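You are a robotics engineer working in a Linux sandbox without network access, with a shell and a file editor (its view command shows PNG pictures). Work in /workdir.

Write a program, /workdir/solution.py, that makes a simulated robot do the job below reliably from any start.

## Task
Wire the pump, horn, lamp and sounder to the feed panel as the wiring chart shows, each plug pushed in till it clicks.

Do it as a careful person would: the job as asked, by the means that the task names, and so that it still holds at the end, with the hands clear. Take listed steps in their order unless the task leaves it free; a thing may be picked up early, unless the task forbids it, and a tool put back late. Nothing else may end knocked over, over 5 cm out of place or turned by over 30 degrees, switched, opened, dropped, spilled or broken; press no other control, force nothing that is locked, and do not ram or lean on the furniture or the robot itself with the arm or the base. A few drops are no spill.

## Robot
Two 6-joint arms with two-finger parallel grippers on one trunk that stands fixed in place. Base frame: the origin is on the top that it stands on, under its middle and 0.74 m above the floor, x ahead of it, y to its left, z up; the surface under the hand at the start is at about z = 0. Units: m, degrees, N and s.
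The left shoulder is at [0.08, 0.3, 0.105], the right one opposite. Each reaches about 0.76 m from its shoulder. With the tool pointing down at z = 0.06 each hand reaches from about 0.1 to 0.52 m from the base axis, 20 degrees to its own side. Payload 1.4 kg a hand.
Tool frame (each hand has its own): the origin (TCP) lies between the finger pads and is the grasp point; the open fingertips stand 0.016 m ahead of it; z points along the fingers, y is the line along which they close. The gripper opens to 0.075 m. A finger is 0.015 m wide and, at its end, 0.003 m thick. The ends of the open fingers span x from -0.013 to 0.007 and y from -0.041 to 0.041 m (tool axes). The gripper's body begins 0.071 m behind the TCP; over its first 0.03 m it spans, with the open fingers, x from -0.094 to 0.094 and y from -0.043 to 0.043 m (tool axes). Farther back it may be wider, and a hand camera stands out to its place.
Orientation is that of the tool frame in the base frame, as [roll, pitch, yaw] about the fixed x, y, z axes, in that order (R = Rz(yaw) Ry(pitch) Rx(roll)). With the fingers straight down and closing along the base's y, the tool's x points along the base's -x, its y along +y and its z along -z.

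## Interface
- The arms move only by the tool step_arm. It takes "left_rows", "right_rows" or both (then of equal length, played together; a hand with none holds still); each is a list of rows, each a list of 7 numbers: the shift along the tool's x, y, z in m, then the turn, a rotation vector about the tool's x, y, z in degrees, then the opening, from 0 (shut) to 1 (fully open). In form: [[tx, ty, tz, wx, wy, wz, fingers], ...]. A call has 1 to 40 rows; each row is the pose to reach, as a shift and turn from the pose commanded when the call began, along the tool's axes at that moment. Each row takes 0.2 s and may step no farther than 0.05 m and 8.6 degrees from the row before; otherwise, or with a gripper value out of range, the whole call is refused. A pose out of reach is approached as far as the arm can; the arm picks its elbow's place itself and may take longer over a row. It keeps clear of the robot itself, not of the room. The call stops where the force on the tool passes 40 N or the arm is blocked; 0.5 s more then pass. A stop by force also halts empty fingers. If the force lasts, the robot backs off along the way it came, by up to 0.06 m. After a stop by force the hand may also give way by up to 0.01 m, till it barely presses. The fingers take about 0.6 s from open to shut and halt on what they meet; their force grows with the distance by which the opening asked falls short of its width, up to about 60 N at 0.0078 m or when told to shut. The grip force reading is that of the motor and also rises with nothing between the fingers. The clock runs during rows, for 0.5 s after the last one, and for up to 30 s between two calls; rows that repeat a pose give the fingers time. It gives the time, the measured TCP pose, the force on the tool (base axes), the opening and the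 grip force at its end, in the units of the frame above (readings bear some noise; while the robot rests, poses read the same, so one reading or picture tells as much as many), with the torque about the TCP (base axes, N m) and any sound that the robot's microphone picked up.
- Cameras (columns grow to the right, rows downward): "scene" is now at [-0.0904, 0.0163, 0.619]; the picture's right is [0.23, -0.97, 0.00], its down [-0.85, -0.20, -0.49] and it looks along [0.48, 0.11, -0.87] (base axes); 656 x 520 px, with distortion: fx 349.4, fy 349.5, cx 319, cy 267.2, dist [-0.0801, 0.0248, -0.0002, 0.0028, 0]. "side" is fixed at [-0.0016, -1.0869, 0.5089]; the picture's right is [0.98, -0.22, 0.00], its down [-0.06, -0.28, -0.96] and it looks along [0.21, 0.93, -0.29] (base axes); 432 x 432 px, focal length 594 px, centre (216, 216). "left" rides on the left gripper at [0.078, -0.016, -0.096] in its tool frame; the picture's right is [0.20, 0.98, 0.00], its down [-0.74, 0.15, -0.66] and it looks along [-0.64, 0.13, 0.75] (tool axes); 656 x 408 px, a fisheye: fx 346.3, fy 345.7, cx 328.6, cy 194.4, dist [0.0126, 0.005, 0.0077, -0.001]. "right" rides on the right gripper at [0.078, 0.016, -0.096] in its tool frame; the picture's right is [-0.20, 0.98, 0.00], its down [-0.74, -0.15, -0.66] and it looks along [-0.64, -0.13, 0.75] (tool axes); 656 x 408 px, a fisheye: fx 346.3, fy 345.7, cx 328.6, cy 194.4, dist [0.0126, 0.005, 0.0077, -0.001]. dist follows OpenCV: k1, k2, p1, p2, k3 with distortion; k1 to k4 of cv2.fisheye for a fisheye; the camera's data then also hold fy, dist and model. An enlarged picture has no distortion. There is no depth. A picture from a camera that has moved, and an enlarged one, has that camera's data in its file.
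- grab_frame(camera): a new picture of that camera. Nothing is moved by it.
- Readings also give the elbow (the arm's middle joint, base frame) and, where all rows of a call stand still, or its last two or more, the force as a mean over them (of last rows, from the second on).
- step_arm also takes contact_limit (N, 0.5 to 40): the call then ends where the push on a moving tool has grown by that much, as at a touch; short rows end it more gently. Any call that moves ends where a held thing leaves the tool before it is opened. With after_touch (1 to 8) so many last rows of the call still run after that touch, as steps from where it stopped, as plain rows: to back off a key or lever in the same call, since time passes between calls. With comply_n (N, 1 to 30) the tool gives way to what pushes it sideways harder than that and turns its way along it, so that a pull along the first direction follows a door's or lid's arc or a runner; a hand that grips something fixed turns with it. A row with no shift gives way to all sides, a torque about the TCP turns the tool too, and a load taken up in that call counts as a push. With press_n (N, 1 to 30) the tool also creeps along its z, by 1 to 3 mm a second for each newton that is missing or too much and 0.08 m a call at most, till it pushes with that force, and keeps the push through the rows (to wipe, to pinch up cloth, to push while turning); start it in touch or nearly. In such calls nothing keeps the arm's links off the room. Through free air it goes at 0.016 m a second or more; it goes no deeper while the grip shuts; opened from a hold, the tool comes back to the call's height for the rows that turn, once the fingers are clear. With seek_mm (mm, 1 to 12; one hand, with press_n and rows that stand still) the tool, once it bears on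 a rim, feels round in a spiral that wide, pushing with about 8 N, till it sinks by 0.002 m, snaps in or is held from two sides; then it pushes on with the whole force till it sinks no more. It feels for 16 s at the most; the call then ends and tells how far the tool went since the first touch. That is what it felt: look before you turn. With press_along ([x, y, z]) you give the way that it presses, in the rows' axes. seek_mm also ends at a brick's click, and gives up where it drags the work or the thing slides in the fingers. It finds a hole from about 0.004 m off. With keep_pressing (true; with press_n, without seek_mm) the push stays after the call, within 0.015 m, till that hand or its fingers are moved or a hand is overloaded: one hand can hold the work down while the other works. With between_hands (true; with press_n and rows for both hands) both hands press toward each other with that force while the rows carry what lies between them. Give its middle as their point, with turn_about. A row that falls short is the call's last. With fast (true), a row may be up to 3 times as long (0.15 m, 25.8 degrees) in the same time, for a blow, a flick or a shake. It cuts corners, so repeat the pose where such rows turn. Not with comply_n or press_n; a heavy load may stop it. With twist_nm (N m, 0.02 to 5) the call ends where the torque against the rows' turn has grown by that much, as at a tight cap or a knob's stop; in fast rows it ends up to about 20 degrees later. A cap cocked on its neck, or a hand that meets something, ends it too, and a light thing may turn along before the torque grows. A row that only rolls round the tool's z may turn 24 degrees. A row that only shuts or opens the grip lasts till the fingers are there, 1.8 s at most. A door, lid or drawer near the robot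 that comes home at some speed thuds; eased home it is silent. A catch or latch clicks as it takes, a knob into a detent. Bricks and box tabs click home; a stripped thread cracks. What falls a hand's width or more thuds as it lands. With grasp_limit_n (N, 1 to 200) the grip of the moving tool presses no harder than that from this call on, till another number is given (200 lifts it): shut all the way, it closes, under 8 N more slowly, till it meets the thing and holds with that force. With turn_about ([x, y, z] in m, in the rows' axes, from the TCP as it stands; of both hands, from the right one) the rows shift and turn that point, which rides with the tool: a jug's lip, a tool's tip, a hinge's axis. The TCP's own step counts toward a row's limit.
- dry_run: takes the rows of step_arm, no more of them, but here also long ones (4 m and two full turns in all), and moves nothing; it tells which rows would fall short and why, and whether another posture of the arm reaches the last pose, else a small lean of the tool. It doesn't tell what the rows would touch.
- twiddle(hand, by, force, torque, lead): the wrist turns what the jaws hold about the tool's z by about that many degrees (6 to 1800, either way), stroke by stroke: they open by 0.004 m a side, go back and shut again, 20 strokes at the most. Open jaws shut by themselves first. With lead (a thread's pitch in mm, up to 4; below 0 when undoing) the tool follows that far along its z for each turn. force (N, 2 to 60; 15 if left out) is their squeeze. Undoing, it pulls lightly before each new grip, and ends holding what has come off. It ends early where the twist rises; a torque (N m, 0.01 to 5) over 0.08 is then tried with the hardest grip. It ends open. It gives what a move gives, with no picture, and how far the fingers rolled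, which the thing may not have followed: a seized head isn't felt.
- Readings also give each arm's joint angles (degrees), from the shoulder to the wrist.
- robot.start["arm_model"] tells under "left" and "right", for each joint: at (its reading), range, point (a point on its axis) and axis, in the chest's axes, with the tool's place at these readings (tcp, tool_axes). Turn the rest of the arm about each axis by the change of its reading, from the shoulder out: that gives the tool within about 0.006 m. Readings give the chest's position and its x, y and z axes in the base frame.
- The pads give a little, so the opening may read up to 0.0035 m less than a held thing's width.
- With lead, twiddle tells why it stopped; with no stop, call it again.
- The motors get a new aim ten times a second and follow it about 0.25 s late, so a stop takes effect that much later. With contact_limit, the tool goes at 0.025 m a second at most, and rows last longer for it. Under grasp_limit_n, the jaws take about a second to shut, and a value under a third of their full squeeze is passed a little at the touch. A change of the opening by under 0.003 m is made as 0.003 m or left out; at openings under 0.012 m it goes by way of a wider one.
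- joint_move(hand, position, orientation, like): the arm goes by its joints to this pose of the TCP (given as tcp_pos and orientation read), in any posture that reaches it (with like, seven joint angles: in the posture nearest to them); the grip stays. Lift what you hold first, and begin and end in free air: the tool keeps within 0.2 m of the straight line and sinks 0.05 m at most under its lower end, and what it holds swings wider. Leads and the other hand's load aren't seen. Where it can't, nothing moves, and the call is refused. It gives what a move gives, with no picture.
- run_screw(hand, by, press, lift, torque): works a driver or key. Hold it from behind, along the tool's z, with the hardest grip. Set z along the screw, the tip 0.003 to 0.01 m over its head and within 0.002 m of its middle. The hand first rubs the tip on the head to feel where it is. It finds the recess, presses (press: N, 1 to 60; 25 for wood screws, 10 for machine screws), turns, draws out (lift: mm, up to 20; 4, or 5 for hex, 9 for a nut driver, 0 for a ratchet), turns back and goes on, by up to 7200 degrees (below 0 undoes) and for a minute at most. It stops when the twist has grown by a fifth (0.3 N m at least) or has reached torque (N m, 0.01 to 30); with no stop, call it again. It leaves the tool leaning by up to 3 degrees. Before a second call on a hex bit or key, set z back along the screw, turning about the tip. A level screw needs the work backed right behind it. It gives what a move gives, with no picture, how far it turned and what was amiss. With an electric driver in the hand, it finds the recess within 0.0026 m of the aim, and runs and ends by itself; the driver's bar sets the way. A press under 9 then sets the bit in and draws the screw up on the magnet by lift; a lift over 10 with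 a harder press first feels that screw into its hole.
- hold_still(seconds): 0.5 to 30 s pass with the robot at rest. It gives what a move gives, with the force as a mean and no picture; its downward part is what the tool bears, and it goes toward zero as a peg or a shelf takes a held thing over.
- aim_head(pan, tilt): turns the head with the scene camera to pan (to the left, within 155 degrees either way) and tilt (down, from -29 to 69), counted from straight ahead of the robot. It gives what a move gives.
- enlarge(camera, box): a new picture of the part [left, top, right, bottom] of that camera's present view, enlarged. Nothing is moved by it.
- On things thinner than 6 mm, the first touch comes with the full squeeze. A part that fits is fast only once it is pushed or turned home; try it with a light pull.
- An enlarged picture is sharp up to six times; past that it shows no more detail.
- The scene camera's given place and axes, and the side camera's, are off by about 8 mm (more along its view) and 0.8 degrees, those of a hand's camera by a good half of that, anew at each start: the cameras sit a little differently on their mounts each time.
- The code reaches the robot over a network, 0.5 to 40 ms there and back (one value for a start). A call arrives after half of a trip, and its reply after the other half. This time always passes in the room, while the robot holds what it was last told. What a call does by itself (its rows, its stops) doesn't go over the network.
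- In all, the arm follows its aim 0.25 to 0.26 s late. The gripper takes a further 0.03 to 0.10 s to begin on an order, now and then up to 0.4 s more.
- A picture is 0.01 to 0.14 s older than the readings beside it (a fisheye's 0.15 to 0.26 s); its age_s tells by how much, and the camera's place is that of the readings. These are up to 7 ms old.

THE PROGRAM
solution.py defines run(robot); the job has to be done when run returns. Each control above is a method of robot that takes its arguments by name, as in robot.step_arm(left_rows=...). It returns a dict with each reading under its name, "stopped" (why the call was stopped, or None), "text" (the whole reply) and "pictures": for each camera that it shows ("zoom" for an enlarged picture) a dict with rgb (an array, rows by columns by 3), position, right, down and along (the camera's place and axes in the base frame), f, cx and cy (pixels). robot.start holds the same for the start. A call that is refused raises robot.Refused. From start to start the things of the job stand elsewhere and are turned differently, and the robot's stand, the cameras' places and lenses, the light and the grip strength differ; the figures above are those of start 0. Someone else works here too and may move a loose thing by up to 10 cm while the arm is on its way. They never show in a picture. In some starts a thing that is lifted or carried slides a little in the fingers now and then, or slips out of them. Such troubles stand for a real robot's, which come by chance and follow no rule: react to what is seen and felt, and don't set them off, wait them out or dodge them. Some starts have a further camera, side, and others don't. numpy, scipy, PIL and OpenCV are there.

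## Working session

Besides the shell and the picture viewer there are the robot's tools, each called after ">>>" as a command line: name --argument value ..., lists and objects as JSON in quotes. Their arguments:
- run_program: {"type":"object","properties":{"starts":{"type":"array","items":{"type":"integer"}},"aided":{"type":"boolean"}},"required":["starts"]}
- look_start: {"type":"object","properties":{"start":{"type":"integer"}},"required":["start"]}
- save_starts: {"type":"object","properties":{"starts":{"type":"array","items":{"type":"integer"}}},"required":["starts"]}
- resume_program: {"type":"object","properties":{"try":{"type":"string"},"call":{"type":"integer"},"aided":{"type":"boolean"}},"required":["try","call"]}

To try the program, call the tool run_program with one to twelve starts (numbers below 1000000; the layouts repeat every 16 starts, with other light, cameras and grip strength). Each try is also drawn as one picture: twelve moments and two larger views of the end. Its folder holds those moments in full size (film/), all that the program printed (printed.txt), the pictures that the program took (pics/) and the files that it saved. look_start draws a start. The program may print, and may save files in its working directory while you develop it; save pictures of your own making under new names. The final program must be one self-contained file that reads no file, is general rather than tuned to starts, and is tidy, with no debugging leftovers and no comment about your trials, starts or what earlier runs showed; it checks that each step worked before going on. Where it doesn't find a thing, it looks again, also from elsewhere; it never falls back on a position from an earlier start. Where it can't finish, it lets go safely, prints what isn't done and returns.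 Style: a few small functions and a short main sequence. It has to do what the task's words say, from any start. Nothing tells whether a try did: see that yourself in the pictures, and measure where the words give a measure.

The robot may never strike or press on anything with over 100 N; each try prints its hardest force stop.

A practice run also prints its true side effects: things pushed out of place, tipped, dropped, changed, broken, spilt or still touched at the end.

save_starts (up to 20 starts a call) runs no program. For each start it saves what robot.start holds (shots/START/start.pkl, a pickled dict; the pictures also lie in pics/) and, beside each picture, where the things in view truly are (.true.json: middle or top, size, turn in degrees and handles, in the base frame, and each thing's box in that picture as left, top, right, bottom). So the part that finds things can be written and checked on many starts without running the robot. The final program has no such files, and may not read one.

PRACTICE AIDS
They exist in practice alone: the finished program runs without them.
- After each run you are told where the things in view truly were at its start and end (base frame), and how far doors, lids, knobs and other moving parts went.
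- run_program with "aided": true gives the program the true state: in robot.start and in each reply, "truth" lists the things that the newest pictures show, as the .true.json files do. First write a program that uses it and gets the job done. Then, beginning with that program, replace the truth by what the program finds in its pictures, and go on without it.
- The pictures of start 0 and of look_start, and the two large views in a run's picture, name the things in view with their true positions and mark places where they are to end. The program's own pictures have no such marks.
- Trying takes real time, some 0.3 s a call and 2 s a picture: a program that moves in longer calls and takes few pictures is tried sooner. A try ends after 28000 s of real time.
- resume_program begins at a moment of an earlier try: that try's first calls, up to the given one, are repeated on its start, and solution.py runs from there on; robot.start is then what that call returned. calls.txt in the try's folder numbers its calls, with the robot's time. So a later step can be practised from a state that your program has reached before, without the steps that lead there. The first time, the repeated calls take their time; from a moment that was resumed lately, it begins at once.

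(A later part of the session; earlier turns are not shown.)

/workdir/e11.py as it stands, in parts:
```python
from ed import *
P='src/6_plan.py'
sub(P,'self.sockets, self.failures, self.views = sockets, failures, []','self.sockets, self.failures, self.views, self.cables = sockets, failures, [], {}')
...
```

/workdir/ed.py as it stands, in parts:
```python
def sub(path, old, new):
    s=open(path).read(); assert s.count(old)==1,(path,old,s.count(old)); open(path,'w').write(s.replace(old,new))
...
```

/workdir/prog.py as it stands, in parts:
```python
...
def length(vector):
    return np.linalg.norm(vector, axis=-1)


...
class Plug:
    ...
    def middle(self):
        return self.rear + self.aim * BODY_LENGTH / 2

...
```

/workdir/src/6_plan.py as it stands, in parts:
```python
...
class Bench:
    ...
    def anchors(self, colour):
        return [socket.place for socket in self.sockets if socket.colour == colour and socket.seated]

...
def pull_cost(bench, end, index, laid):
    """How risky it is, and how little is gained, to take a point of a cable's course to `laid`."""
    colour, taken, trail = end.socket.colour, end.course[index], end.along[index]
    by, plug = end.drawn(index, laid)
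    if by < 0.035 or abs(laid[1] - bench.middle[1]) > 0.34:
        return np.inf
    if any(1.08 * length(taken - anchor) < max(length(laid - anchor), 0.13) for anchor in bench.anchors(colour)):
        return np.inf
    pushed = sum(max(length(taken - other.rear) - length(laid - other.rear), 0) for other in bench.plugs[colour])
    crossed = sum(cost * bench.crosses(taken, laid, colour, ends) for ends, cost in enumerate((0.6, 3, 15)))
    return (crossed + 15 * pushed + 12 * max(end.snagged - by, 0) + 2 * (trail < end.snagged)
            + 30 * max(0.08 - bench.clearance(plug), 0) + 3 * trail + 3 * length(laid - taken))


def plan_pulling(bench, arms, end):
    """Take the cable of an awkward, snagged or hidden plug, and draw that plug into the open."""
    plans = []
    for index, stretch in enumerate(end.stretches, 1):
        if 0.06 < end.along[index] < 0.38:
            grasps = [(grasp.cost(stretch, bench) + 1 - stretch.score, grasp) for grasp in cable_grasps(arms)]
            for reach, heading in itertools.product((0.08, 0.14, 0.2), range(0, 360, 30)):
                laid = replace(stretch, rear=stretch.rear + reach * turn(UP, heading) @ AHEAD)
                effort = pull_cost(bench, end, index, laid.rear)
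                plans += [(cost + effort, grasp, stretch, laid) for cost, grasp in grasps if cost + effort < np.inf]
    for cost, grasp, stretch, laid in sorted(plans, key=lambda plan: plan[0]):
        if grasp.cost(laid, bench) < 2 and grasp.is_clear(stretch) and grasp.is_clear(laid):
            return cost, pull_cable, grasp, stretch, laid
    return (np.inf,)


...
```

```bash
cd /workdir && cat devlog.py mk.sh rp.py rb.py do.sh; ls; ls runs | tail -30
```

```text
# ================= dev logging (not part of the final program)
import pickle, traceback, time as _time
np.set_printoptions(precision=1,suppress=True,linewidth=200)
T0=_time.time(); LOG=[]; LAST={'n':0}; OUT=open('dev.txt','w')
def note(*a): print(*a,file=OUT,flush=True)
def vd(v):
    d=dict(v.__dict__); d['rgb']=cv2.imencode('.png',d['rgb'])[1]; return d
def true_plug(col,near):
    T=[t for t in LAST.get('truth') or [] if t['name']==col+' plug']
    if not T: return None
    t=dict(min(T,key=lambda t:length(np.array(t['centre'])-near)))
    lead=[l for l in LAST['truth'] if l['name']==col+' lead']
    t['dir']=bearing(t['centre']-min(np.array(lead[0]['corners']),key=lambda c:length(c-t['centre']))) if lead else np.nan
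    return t
class Spy:
    def __init__(s,r): s.r=r; s.start=r.start; s.Refused=r.Refused; s.n=0
    def __getattr__(s,k):
        def f(**kw):
            r=getattr(s.r,k)(**kw); s.n+=1; LAST['n']=s.n; LAST['truth']=r.get('truth',LAST.get('truth'))
            h=[l for l in r['text'].splitlines() if 'heard' in l]
            if h or r.get('stopped'): note('   #',s.n,h,r.get('stopped'))
            if k=='dry_run' and 'every row' not in r['text']: LAST['dry']=LAST.get('dry',0)+1; LOG.append(('dry',s.n,r['text']))
            if k=='step_arm': LOG.append(('step',s.n,kw,{a:b for a,b in r.items() if a not in('pictures','text')}))
            return r
        return f
_fp,_fr,_fs,_cs,_ph,_run,_gr,_sp=fit_plug,fit_ring,find_skew,choose_step,push_home,run,get_ready,Bench.shows_plug
def fit_plug(view,guess,shifts,sway):
    p=_fp(view,guess,shifts,sway); t=true_plug(guess.colour,p.middle)
    LOG.append(('plug',LAST['n'],vd(view),guess.__dict__,shifts,sway,p.__dict__,t))
    note('  fit',LAST['n'],guess.colour,'%.2f'%p.score,'moved',(p.rear-guess.rear)*1e3,'hd %.1f pitch %.1f'%(bearing(p.aim),np.degrees(np.arcsin(p.aim[2]))),
         *(('| est-true',(p.rear+0.014*p.aim-t['centre'])*1e3,'%.0f'%t['dir'],t['tilt']-90) if t else ()))
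    return p
def fit_ring(view,guess,across,deep):
    c,v=_fr(view,guess,across,deep); LOG.append(('ring',LAST['n'],vd(view),guess,across,deep,c,v))
    note('  ring',LAST['n'],'%.2f'%v,'moved',(c-guess)*1e3,'at',c*1e3); return c,v
def find_skew(view):
    R=_fs(view); LOG.append(('skew',LAST['n'],vd(view),R)); note('  skew',LAST['n'],Rotation.from_matrix(R).as_rotvec(degrees=True)); return R
def choose_step(bench,arms,tries):
    LOG.append(('bench',LAST['n'],[vd(v) for v,m in bench.views],[dict(s.__dict__,tilts={a.name:t for a,t in s.tilts.items()}) for s in bench.sockets],[(a.eye.copy(),a.offset.copy()) for a in arms],{(k[0].name,k[1].__name__):v for k,v in tries.items() if isinstance(k,tuple)})); save()
    LOG.append(('failures',LAST['n'],[f.__dict__ for f in bench.failures]))
    t=_time.time(); st=_cs(bench,arms,tries)
    if not st: note('>>',LAST['n'],'NO STEP'); return st
    g,p,q=st[1:]
    note('DO',LAST['n'],st[0].__name__,p.colour,g.arm.name,(g.along,g.swivel,g.tilt,g.roll),p.middle*1e3,'%.0f'%bearing(p.aim),'->',*((q.name,) if isinstance(q,Socket) else (q.middle*1e3,'%.0f'%bearing(q.aim))),'%.0fs dry-%d T%.0f'%(_time.time()-t,LAST.get('dry',0),_time.time()-T0)); return st
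def push_home(arm,held,ring,steps):
    n=LAST['n']; ok=_ph(arm,held,ring,steps); LOG.append(('push',n,LAST['n'],ok,held.colour)); note('  PUSH',n,LAST['n']-n-1,ok); return ok
_mg,_cp=measure_gap,choose_pressing
FORCE=True; FORCED=set()
def measure_gap(head,socket):
    g=_mg(head,socket); t=true_plug(socket.colour,socket.place)
    note('GAP',LAST['n'],socket.name,socket.colour,'%.1f'%(g*1e3),t and t['centre']); return g
def choose_pressing(bench,tries):
    st=_cp(bench,tries)
    if not st and FORCE and len(FORCED)<3:
        s=bench.sockets[np.random.default_rng().choice([k for k in range(8) if k not in FORCED])]; FORCED.add(bench.sockets.index(s)); g=s.gap; s.gap=.0014
        st=_cp(bench,tries); s.gap=g
        if not st: note('>>',LAST['n'],'NO PRESS GRASP',s.name)
    if st: g,p=st[1:]; note('DO',LAST['n'],'press_in',p.colour,g.arm.name,(g.along,g.swivel,g.tilt,g.roll),p.middle*1e3)
    save(); return st
def get_ready(robot,head,arms):
    S=_gr(robot,head,arms); note([(s.colour[0],(s.place*1e3).round()) for s in S],[a.offset*1e3 for a in arms],[''.join('%s%d'%(a.name[0],t) for a,t in s.tilts.items()) for s in S]); return S
def _shows(self,s):
    r=_sp(self,s)
    if not r: note('  NOT SHOWN',s.name,s.colour)
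    return r
Bench.shows_plug=_shows
_print=print
def print(*a,**k):
    _print(*a,**k)
    if 'file' not in k: note('>>',LAST['n'],*a)
def save(): pickle.dump(LOG,open('log.pkl','wb'))
def run(robot):
    try: _run(Spy(robot))
    except Exception: traceback.print_exc()
    save()
#!/bin/bash
# ./mk.sh [extra.py] : src/*.py (+ a dev file that overrides run) -> solution.py ; always also -> prog.py for offline tests
cat src/*.py > prog.py
cat prog.py $1 > solution.py
# replan logged surveys and draw the plan: RUN@n,n ...
from rb import *
ims=[]
for a in sys.argv[3:]:
    run,_,ns=a.partition('@')
    for n in ns.split(','):
        b,arms,tries=rebuild(run,int(n) if n else None); t=time.time()
        if 'fresh' in sys.argv[0] or True: tries=Counter()
        G=grid(np.array([.25,b.middle[1],.007]),-LEFT,-AHEAD,(.48,.22),.001); I=[v.sample(v.rgb,G) for v,m in b.views[:2]]; im=I[0].copy(); im[:,480:]=I[1][:,480:]
        px=lambda p:(int(480-(p[1]-b.middle[1])*1e3),int(220-(p[0]-.25)*1e3))
        for s,p in itertools.chain(*map(b.pairs,COLOURS)):
            e=LooseEnd(b,s,p); cv2.circle(im,px(p.middle if p else e.course[0]),16 if p else 8,(255,0,0) if e.snagged else (0,200,0),2)
            for a,c in zip(e.course,e.course[1:]): cv2.line(im,px(a),px(c),(255,255,255),1)
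        try:
            st=prog.choose_step(b,arms,tries); s=desc(st)
            if not st: raise Trouble("none")
            g,p,q=st[1:]
            cv2.arrowedLine(im,px(p.rear),px(q.place if isinstance(q,Socket) else q.rear),(0,0,255),2,tipLength=.08)
            if st[0] is move_plug: cv2.line(im,px(q.rear),px(q.point),(0,255,255),3)
        except Trouble as e: s=str(e)
        cv2.putText(im,'%s@%s %s %.0fs'%(run[4:],n,s,time.time()-t),(5,430),0,.6,(255,255,255),2); ims.append(im)
sheet(ims,'pics/a.png',int(sys.argv[1]),float(sys.argv[2]))
# rebuild a logged Bench offline
from show import *
from sim0 import FakeRobot
def fake_follow(self,poses):
    for tip,axes,*_ in poses:
        c=tip+axes@self.eye; y=self.pivots[0,1]
        if length(c-(.075,y,.09))<.084 or (c[0]<.125 and abs(c[1]-y)<.11 and c[2]<.06): return False
    return True
Arm.can_follow=fake_follow
def rebuild(run,n=None):
    B=[e for e in getlog(run) if e[0]=='bench']; e=B[-1] if n is None else min(B,key=lambda e:abs(e[1]-n))
    r=FakeRobot(int(run.split('start')[1])%16); arms=[Arm(r,k) for k in ('left','right')]
    for a,(eye,off) in zip(arms,e[4]): a.eye,a.offset=eye,off
    S=[Socket(**dict(d,tilts={a:d['tilts'][a.name] for a in arms if a.name in d['tilts']})) for d in e[3]]
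    views=[view_of(d) for d in e[2]]
    class H:
        k=0
        def look(s,*a): s.k+=1; return views[s.k-1]
    def again(self,arms):
        for v in views[2:]: self.add(v)
    Bench.look_again=again
    tries=Counter({([s for s in S if s.name==k[0]][0],getattr(prog,k[1])):v for k,v in e[5].items()})
    F=[f for f in getlog(run) if f[0]=='failures' and f[1]==e[1]]
    return Bench(H(),arms,S,[Plug(**d) for d in F[0][2]] if F else []),arms,tries
def pl(p): return '%s(%d,%d,%d|%.2f)'%(p.colour[0],*(p.middle[:2]*1e3),bearing(p.aim),p.score)
def desc(st):
    if not st: return 'none'
    g,p,q=st[1:]; return '%s %s %s %s -> %s'%(st[0].__name__,g.arm.name,(g.along,g.swivel,g.tilt,g.roll),pl(p),q.name if isinstance(q,Socket) else pl(q))
if __name__=='__main__':
    ims=[]
    for a in sys.argv[1:]:
        run,_,n=a.partition('@'); b,arms,tries=rebuild(run,int(n) if n else None); t=time.time()
        print(a,len(b.views),[pl(p) for P in b.plugs.values() for p in P],end=' ')
        try: print(desc(prog.choose_step(b,arms,tries)),'%.0fs'%(time.time()-t))
        except Trouble as e: print(e)
        ims+=[v.rgb for v,m in b.views[:2]]
    sheet(ims,'pics/a.png',4,0.7)
#!/bin/bash
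for r in "$@"; do echo "== $r"; grep -E "^(DO|>>|  PUSH|  NOT)|pop|stopp|thud" runs/$r/dev.txt | sed -E 's/the device of row /D/; s/0\.0055, //; s/\.[0-9]? +/ /g; s/ +/ /g; s/ 7\.?4?\]/]/g; s/Starting afresh: //' | awk '{ if ($1=="PUSH") printf " P%s%s", $3, ($4=="True"?"":"!"); else printf "\n%s", $0 } END {print ""}' | cut -c1-150; done
base.py
bm.pkl
bm.py
bp.py
cal.py
cal2.py
d1.py
d2.py
d2all.py
d3.py
devlog.py
do.sh
dv.py
e1.py
e10.py
e11.py
e2.py
e3.py
e4.py
e5.py
e6.py
e7.py
e8.py
e9.py
ed.py
lib.py
mk.sh
mont.py
pic.py
pics
prog.py
rb.py
rp.py
runs
sb.py
sh2.py
shots
show.py
sid.py
sim0.py
solution.py
src
src_v1
src_v2
src_v3
start0
t1.py
t10.py
t11.py
t12.py
t13.py
t14.py
t15.py
t16.py
t17.py
t18.py
t19.py
t2.py
t20.py
t21.py
t22.py
t23.py
t24.py
t25.py
t2b.py
t3.py
t4.py
t5.py
t6.py
t7.py
t8.py
t9.py
tr.py
v0.py
views_004_start0.pkl
views_004_start16.pkl
x1.py
x2.py
x3.py
024_start0
024_start10
024_start14
024_start15
024_start3
024_start8
025_start0
025_start1
025_start10
025_start11
025_start12
025_start14
025_start15
025_start2
025_start3
025_start4
025_start5
025_start8
026_start17
026_start18
026_start19
026_start20
026_start22
026_start23
026_start24
026_start25
026_start26
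026_start27
026_start29
026_start31
```

```bash
cd /workdir && cat ed.py && cat > e12.py <<'EOF'
from ed import *
sub('src/6_plan.py','''    if by < 0.035 or abs(laid[1] - bench.middle[1]) > 0.34:
        return np.inf
    if any(1.08 * length(taken - anchor) < max(length(laid - anchor), 0.13) for anchor in bench.anchors(colour)):
        return np.inf
''','''    if by < 0.035 or abs(laid[1] - bench.middle[1]) > 0.34 or not 0.12 < laid[0] < bench.middle[0] - 0.09:
        return np.inf
    if any(1.08 * length(taken - anchor) < max(length(laid - anchor), 0.16) for anchor in bench.anchors(colour)):
        return np.inf
''')
sub('src/6_plan.py','if 0.06 < end.along[index] < 0.38:','if 0.06 < end.along[index] < 0.32:')
EOF
python3 e12.py && ./mk.sh devlog.py && time python3 rp.py 2 0.8 026_start17@102,911 026_start20@560,1215 026_start22@602,725 026_start25@530,592,666 026_start31@881
```

```text
def sub(path, old, new):
    s=open(path).read(); assert s.count(old)==1,(path,old,s.count(old)); open(path,'w').write(s.replace(old,new))
def between(path, a, b, new):
    s=open(path).read(); i=s.index(a); j=s.index(b,i) if b else len(s); open(path,'w').write(s[:i]+new+s[j:])
real	0m33.796s
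user	0m32.524s
sys	0m2.020s
```

View /workdir/pics/a.png

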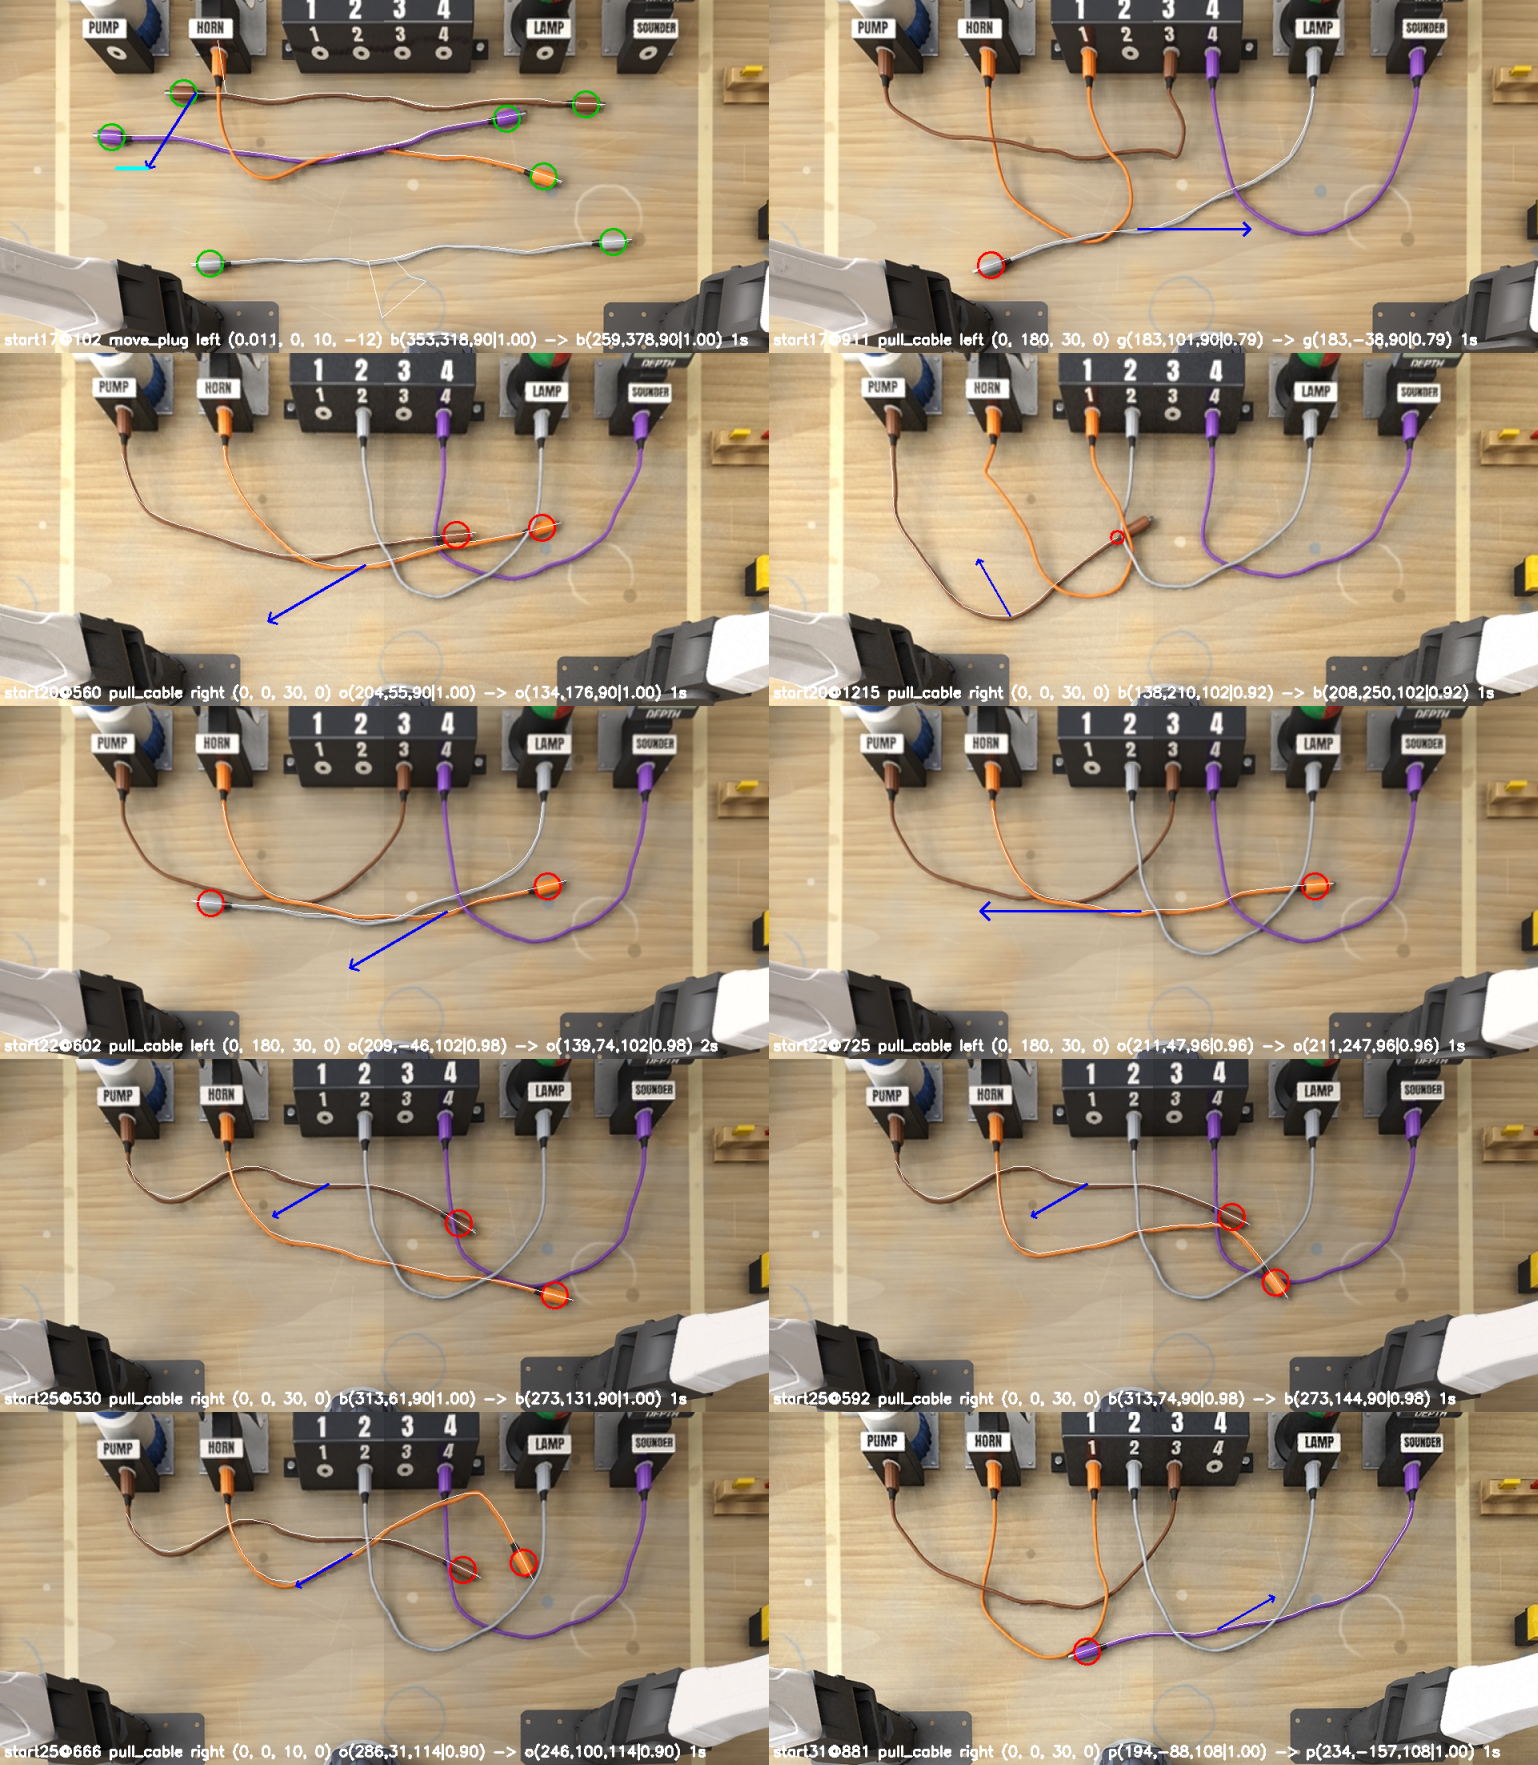

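>>> run_program --starts '[36,46]' --aided true

```text
start 36: the program ran to its end; ended at 1465 s after 1165 calls; force stops 1, the hardest at 42 N; side effects: none; picture: runs/027_start36/film.png
truly, at the start (base frame, m): orange lead middle [0.226, -0.04, 0.007]; orange plug middle [0.226, 0.202, 0.007], turned 166.0 degrees; orange plug middle [0.256, -0.282, 0.007], turned 6.0 degrees; grey lead middle [0.135, 0.068, 0.003]; grey plug middle [0.151, 0.313, 0.008], turned -4.0 degrees; grey plug middle [0.12, -0.176, 0.008], turned 176.0 degrees; brown lead middle [0.308, 0.053, 0.004]; brown plug middle [0.249, 0.289, 0.007], turned 22.0 degrees; brown plug middle [0.331, -0.189, 0.007], turned -178.0 degrees; purple lead middle [0.261, 0.102, 0.003]; purple plug middle [0.323, 0.338, 0.008], turned 173.0 degrees; purple plug middle [0.192, -0.133, 0.008], turned -14.0 degrees; yellow fuse middle [0.36, -0.415, 0.022], turned -90.0 degrees; red fuse middle [0.36, -0.455, 0.022], turned -90.0 degrees; blue fuse middle [0.36, -0.495, 0.022], turned -90.0 degrees; fuse rack middle [0.36, -0.495, 0.011], turned 0.0 degrees
truly, at the end (base frame, m): orange lead middle [0.268, 0.203, 0.014]; orange plug middle [0.359, 0.21, 0.035], turned 97.0 degrees; orange plug middle [0.36, 0.092, 0.034], turned 89.0 degrees; grey lead middle [0.239, -0.062, 0.013]; grey plug middle [0.359, 0.044, 0.033], turned 96.0 degrees; grey plug middle [0.359, -0.17, 0.033], turned -40.0 degrees; brown lead middle [0.266, 0.169, 0.015]; brown plug middle [0.36, 0.33, 0.033], turned -94.0 degrees; brown plug middle [0.36, -0.004, 0.034], turned -86.0 degrees; purple lead middle [0.255, -0.145, 0.013]; purple plug middle [0.36, -0.052, 0.033], turned 94.0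 degrees; purple plug middle [0.36, -0.29, 0.034], turned 89.0 degrees; deck wash pump middle [0.122, 0.78, 0.065], turned -90.0 degrees; new blue valve middle [0.005, 0.61, 0.013], turned -90.0 degrees; new red valve middle [0.075, 0.61, 0.013], turned -90.0 degrees; white rocker switch middle [0.19, -0.565, 0.017], turned -98.0 degrees
Starting afresh: the brown lead is not where it was seen.
Starting afresh: the fingers do not hold the orange lead as they should.
Starting afresh: the socket's ring cannot be made out.
All plugs are seated.

start 46: the program ran to its end; ended at 2070 s after 1409 calls; force stops 0; side effects: none; picture: runs/027_start46/film.png
truly, at the start (base frame, m): orange lead middle [0.3, 0.022, 0.015]; orange plug middle [0.295, 0.265, 0.007], turned -180.0 degrees; orange plug middle [0.33, -0.213, 0.062], turned -37.0 degrees; grey lead middle [0.131, -0.091, 0.003]; grey plug middle [0.097, 0.151, 0.008], turned 8.0 degrees; grey plug middle [0.166, -0.333, 0.008], turned -172.0 degrees; brown lead middle [0.27, -0.095, 0.003]; brown plug middle [0.237, 0.148, 0.008], turned 7.0 degrees; brown plug middle [0.304, -0.337, 0.008], turned 5.0 degrees; purple lead middle [0.165, 0.114, 0.003]; purple plug middle [0.172, 0.358, 0.008], turned -2.0 degrees; purple plug middle [0.158, -0.131, 0.008], turned 178.0 degrees; yellow fuse middle [0.31, -0.415, 0.022], turned -90.0 degrees; red fuse middle [0.31, -0.455, 0.022], turned -90.0 degrees; blue fuse middle [0.31, -0.495, 0.022], turned -90.0 degrees; fuse rack middle [0.31, -0.495, 0.011], turned 0.0 degrees
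truly, at the end (base frame, m): orange lead middle [0.184, 0.152, 0.015]; orange plug middle [0.31, 0.21, 0.034], turned -92.0 degrees; orange plug middle [0.31, 0.092, 0.034], turned 89.0 degrees; grey lead middle [0.193, -0.078, 0.016]; grey plug middle [0.31, 0.044, 0.033], turned 84.0 degrees; grey plug middle [0.31, -0.17, 0.033], turned 93.0 degrees; brown lead middle [0.212, 0.161, 0.02]; brown plug middle [0.31, 0.33, 0.034], turned 90.0 degrees; brown plug middle [0.31, -0.004, 0.034], turned 89.0 degrees; purple lead middle [0.193, -0.17, 0.013]; purple plug middle [0.309, -0.052, 0.033], turned 97.0 degrees; purple plug middle [0.31, -0.29, 0.034], turned 84.0 degrees; green scrap tray middle [0.145, 0.59, 0.013], turned -90.0 degrees; blue rocker switch middle [0.14, -0.507, 0.017], turned -94.0 degrees; green rocker switch middle [0.218, -0.565, 0.017], turned -86.0 degrees; yellow rocker switch middle [0.14, -0.449, 0.017], turned -90.0 degrees
Starting afresh: a pose is out of the right arm's reach.
Starting afresh: a pose is out of the right arm's reach.
Starting afresh: the fingers did not get round the grey plug.
All plugs are seated.
```

```bash
cd /workdir && ./do.sh 027_start36 027_start46; grep -h GAP runs/027_start*/dev.txt
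```

```text
== 027_start36

DO 78 move_plug brown left (0.011, 0, 10, 0) [242 289] 112 -> [244 319] 72 14s dry-0 T129
>> 82 the brown lead is not where it was seen.
DO 105 move_plug purple left (0.004, 0, 25, 0) [ 182 -127] -105 -> [ 274 -113] -5 12s dry-0 T178
DO 156 plug_in purple right (20, 35, 8) [ 245 -139] -60 -> D4 11s dry-0 T316 P5
DO 210 plug_in brown left (-10, 35, 0) [235 282] 82 -> D3 5s dry-0 T503 P5
DO 273 move_plug orange right (0.004, 0, 25, 0) [201 203] 98 -> [251 197] 38 10s dry-0 T688
DO 319 plug_in grey left (0, 35, 0) [ 112 -170] -90 -> D2 8s dry-0 T866 P6
DO 379 move_plug orange left (0.011, 0, 10, 0) [222 215] 82 -> [266 244] 63 8s dry-0 T1022
DO 430 plug_in orange left (0, 35, 0) [247 249] 68 -> D1 3s dry-0 T1220 P5
DO 484 plug_in purple right (0, 35, 0) [252 125] 75 -> feed 4 6s dry-0 T1376 P5
DO 542 plug_in grey right (0, 35, 0) [144 212] 98 -> feed 2 9s dry-0 T1537 P6
DO 600 pull_cable orange left (0, 180, 30, 0) [193 49 2.2] 90 -> [193 249 2.2] 90 2s dry-0 T1677
>> 619 the fingers do not hold the orange lead as they should.
DO 628 pull_cable orange left (0, 180, 10, 0) [193 73 2.2] 90 -> [193 273 2.2] 90 2s dry-0 T1722
DO 669 pull_cable orange left (0, 180, 30, 0) [217 88 2.2] 90 -> [257 158 2.2] 90 3s dry-0 T1836
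DO 718 pull_cable brown left (0, 180, 30, 0) [252 117 2.2] 138 -> [252 197 2.2] 138 4s dry-0 T1945
DO 764 plug_in brown left (0, 35, 0) [343 131] -22 -> feed 3 1s dry-0 T2028 P6
DO 826 move_plug orange left (0.018, 0, 25, 0) [269 77] -30 -> [293 107] -30 4s dry-0 T2163
DO 866 plug_in orange left (0, 35, 0) [293 118] -15 -> feed 1 2s dry-0 T2255
>> 901 the socket's ring cannot be made out.
DO 927 pull_cable orange left (0, 180, 10, 0) [185 139 2.2] 174 -> [185 219 2.2] 174 1s dry-0 T2414
DO 974 plug_in orange left (0, 35, -8) [300 195] -15 -> feed 1 3s dry-1 T2511 P5
DO 1038 press_in grey right (0, 35, 0) [ 344 -164 35 ] P9!
DO 1081 press_in brown left (0, 35, 0) [348 325 35 ]
 # 1104 [] stopped in row 3 (left hand): the force on the tool passed its limit at 42 N (the readings are from after the stop); the commanded pose is 
DO 1121 press_in purple right (0, 35, 0) [345 -49 35 ] P9!
>> 1165 All plugs are seated.
== 027_start46

DO 72 plug_in orange left (-20, 28, -8) [299 262] 90 -> D1 7s dry-12 T131 P4
DO 136 move_plug brown right (0.004, 0, 25, 0) [240 146] 98 -> [255 101] -2 9s dry-12 T285
DO 179 plug_in brown left (-20, 28, 0) [224 144] 60 -> D3 6s dry-12 T444 P4
DO 242 plug_in orange left (0, 35, 0) [ 281 -150] -60 -> feed 1 7s dry-19 T643 P5
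DO 312 move_plug grey right (0.018, 0, 10, 0) [ 167 -332] -83 -> [ 222 -362] -83 13s dry-20 T820
>> 319 a pose is out of the right arm's reach.
DO 344 pull_cable purple left (0, 180, 30, 0) [152 -66 2.2] 102 -> [ 192 -135 2.2] 102 15s dry-24 T872
DO 400 move_plug purple right (0.011, 0, 10, 0) [ 210 -192] -75 -> [ 232 -216] -35 10s dry-24 T993
DO 441 plug_in purple right (0, 28, 0) [ 237 -222] -45 -> D4 6s dry-24 T1114 P4
DO 504 plug_in brown left (0, 35, 0) [232 -92] -83 -> feed 3 9s dry-25 T1283 P5
DO 567 move_plug grey right (0.018, 0, 10, 0) [ 167 -333] -83 -> [ 222 -363] -83 8s dry-25 T1441
>> 574 a pose is out of the right arm's reach.
DO 601 pull_cable purple left (0, 180, 30, 0) [163 69 2.2] 90 -> [163 -10 2.2] 90 7s dry-28 T1567
DO 668 plug_in purple right (0, 35, 0) [167 32] 75 -> feed 4 11s dry-29 T1764 P6
DO 742 pull_cable grey right (0, 0, 30, 0) [ 93 -90 2.2] 114 -> [162 -50 2.2] 114 9s dry-29 T1990
DO 790 pull_cable grey left (0, 180, 30, 0) [161 -45 2.2] 114 -> [230 -5 2.2] 114 5s dry-30 T2096
DO 844 pull_cable grey left (0, 180, 30, 0) [215 30 2.2] 120 -> [135 30 2.2] 120 7s dry-32 T2212
DO 910 pull_cable grey right (0, 0, 30, 0) [ 186 -132 2.2] 90 -> [226 -62 2.2] 90 8s dry-32 T2431
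DO 972 plug_in grey left (0, 35, 0) [ 218 -190] -90 -> D2 7s dry-32 T2616 P6
DO 1034 plug_in grey right (20, 35, 0) [ 17 184] 112 -> feed 2 7s dry-37 T2769
>> 1051 the fingers did not get round the grey plug.
DO 1067 pull_cable grey right (0, 0, 30, 0) [111 2 2.2] 126 -> [180 42 2.2] 126 10s dry-44 T2837
DO 1116 pull_cable grey left (0, 180, 10, 0) [137 85 2.2] 126 -> [207 -36 2.2] 126 6s dry-45 T2953
DO 1166 pull_cable grey right (0, 0, 30, 0) [164 59 2.2] 132 -> [124 -10 2.2] 132 5s dry-45 T3082
DO 1212 plug_in grey right (0, 35, 0) [104 49] 105 -> feed 2 4s dry-45 T3196 P6
DO 1277 press_in brown left (0, 28, 0) [310 324 35 ]
 # 1302 [] stopped in row 3 (left hand): the arm was blocked; the commanded pose is now the measured one P5!
DO 1319 press_in grey left (0, 35, 0) [310 42 35 ] P9!
DO 1365 press_in grey right (0, 35, 0) [ 310 -169 35 ] P9!
>> 1409 All plugs are seated.
GAP 1030 feed 1 orange -1.3 [0.36, 0.092, 0.034]
GAP 1031 the device of row 1 orange -2.7 [0.359, 0.21, 0.035]
GAP 1032 feed 2 grey -0.3 [0.359, 0.044, 0.033]
GAP 1033 the device of row 2 grey -1.2 [0.36, -0.17, 0.034]
GAP 1034 feed 3 brown -1.5 [0.36, -0.004, 0.034]
GAP 1035 the device of row 3 brown -0.9 [0.36, 0.33, 0.033]
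GAP 1036 feed 4 purple -1.3 [0.36, -0.052, 0.034]
GAP 1037 the device of row 4 purple -1.4 [0.36, -0.29, 0.034]
GAP 1073 feed 1 orange -1.4 [0.36, 0.092, 0.034]
GAP 1074 the device of row 1 orange -2.7 [0.359, 0.21, 0.035]
GAP 1075 feed 2 grey -0.3 [0.359, 0.044, 0.033]
GAP 1076 the device of row 2 grey -0.1 [0.359, -0.17, 0.033]
GAP 1077 feed 3 brown -1.5 [0.36, -0.004, 0.034]
GAP 1078 the device of row 3 brown -0.8 [0.36, 0.33, 0.033]
GAP 1079 feed 4 purple -1.3 [0.36, -0.052, 0.034]
GAP 1080 the device of row 4 purple -1.5 [0.36, -0.29, 0.034]
GAP 1113 feed 1 orange -1.3 [0.36, 0.092, 0.034]
GAP 1114 the device of row 1 orange -2.7 [0.359, 0.21, 0.035]
GAP 1115 feed 2 grey -0.2 [0.359, 0.044, 0.033]
GAP 1116 the device of row 2 grey -0.1 [0.359, -0.17, 0.033]
GAP 1117 feed 3 brown -1.5 [0.36, -0.004, 0.034]
GAP 1118 the device of row 3 brown -1.0 [0.36, 0.33, 0.033]
GAP 1119 feed 4 purple -1.3 [0.36, -0.052, 0.034]
GAP 1120 the device of row 4 purple -1.4 [0.36, -0.29, 0.034]
GAP 1158 feed 1 orange -1.3 [0.36, 0.092, 0.034]
GAP 1159 the device of row 1 orange -2.7 [0.359, 0.21, 0.035]
GAP 1160 feed 2 grey -0.2 [0.359, 0.044, 0.033]
GAP 1161 the device of row 2 grey -0.1 [0.359, -0.17, 0.033]
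GAP 1162 feed 3 brown -1.6 [0.36, -0.004, 0.034]
GAP 1163 the device of row 3 brown -1.1 [0.36, 0.33, 0.033]
GAP 1164 feed 4 purple -0.2 [0.36, -0.052, 0.033]
GAP 1165 the device of row 4 purple -1.4 [0.36, -0.29, 0.034]
GAP 1269 feed 1 orange -0.9 [0.31, 0.092, 0.034]
GAP 1270 the device of row 1 orange -1.1 [0.31, 0.21, 0.034]
GAP 1271 feed 2 grey -0.5 [0.31, 0.043, 0.034]
GAP 1272 the device of row 2 grey -1.0 [0.31, -0.17, 0.034]
GAP 1273 feed 3 brown -0.9 [0.31, -0.004, 0.034]
GAP 1274 the device of row 3 brown -1.2 [0.31, 0.33, 0.034]
GAP 1275 feed 4 purple 0.3 [0.309, -0.052, 0.033]
GAP 1276 the device of row 4 purple -1.0 [0.31, -0.29, 0.034]
GAP 1311 feed 1 orange -0.9 [0.31, 0.092, 0.034]
GAP 1312 the device of row 1 orange -1.1 [0.31, 0.21, 0.034]
GAP 1313 feed 2 grey -0.5 [0.31, 0.043, 0.034]
GAP 1314 the device of row 2 grey -0.9 [0.31, -0.17, 0.034]
GAP 1315 feed 3 brown -0.8 [0.31, -0.004, 0.034]
GAP 1316 the device of row 3 brown -1.1 [0.31, 0.33, 0.034]
GAP 1317 feed 4 purple 0.3 [0.309, -0.052, 0.033]
GAP 1318 the device of row 4 purple -1.0 [0.31, -0.29, 0.034]
GAP 1357 feed 1 orange -0.8 [0.31, 0.092, 0.034]
GAP 1358 the device of row 1 orange -1.0 [0.31, 0.21, 0.034]
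GAP 1359 feed 2 grey 0.2 [0.31, 0.044, 0.033]
GAP 1360 the device of row 2 grey -0.9 [0.31, -0.17, 0.034]
GAP 1361 feed 3 brown -1.0 [0.31, -0.004, 0.034]
GAP 1362 the device of row 3 brown -1.1 [0.31, 0.33, 0.034]
GAP 1363 feed 4 purple 0.3 [0.309, -0.052, 0.033]
GAP 1364 the device of row 4 purple -0.9 [0.31, -0.29, 0.034]
GAP 1402 feed 1 orange -0.8 [0.31, 0.092, 0.034]
GAP 1403 the device of row 1 orange -1.1 [0.31, 0.21, 0.034]
GAP 1404 feed 2 grey 0.2 [0.31, 0.044, 0.033]
GAP 1405 the device of row 2 grey 0.1 [0.31, -0.17, 0.033]
GAP 1406 feed 3 brown -0.8 [0.31, -0.004, 0.034]
GAP 1407 the device of row 3 brown -1.1 [0.31, 0.33, 0.034]
GAP 1408 feed 4 purple 0.2 [0.309, -0.052, 0.033]
GAP 1409 the device of row 4 purple -0.9 [0.31, -0.29, 0.034]
```

```bash
cd /workdir && time python3 rp.py 3 0.55 027_start46@312,344,601,742,790,844,910,972,1034,1067,1116,1166,1212 027_start36@600,669,718,764,826,866,927,974
```

```text
real	2m25.274s
user	2m12.122s
sys	0m9.645s
```

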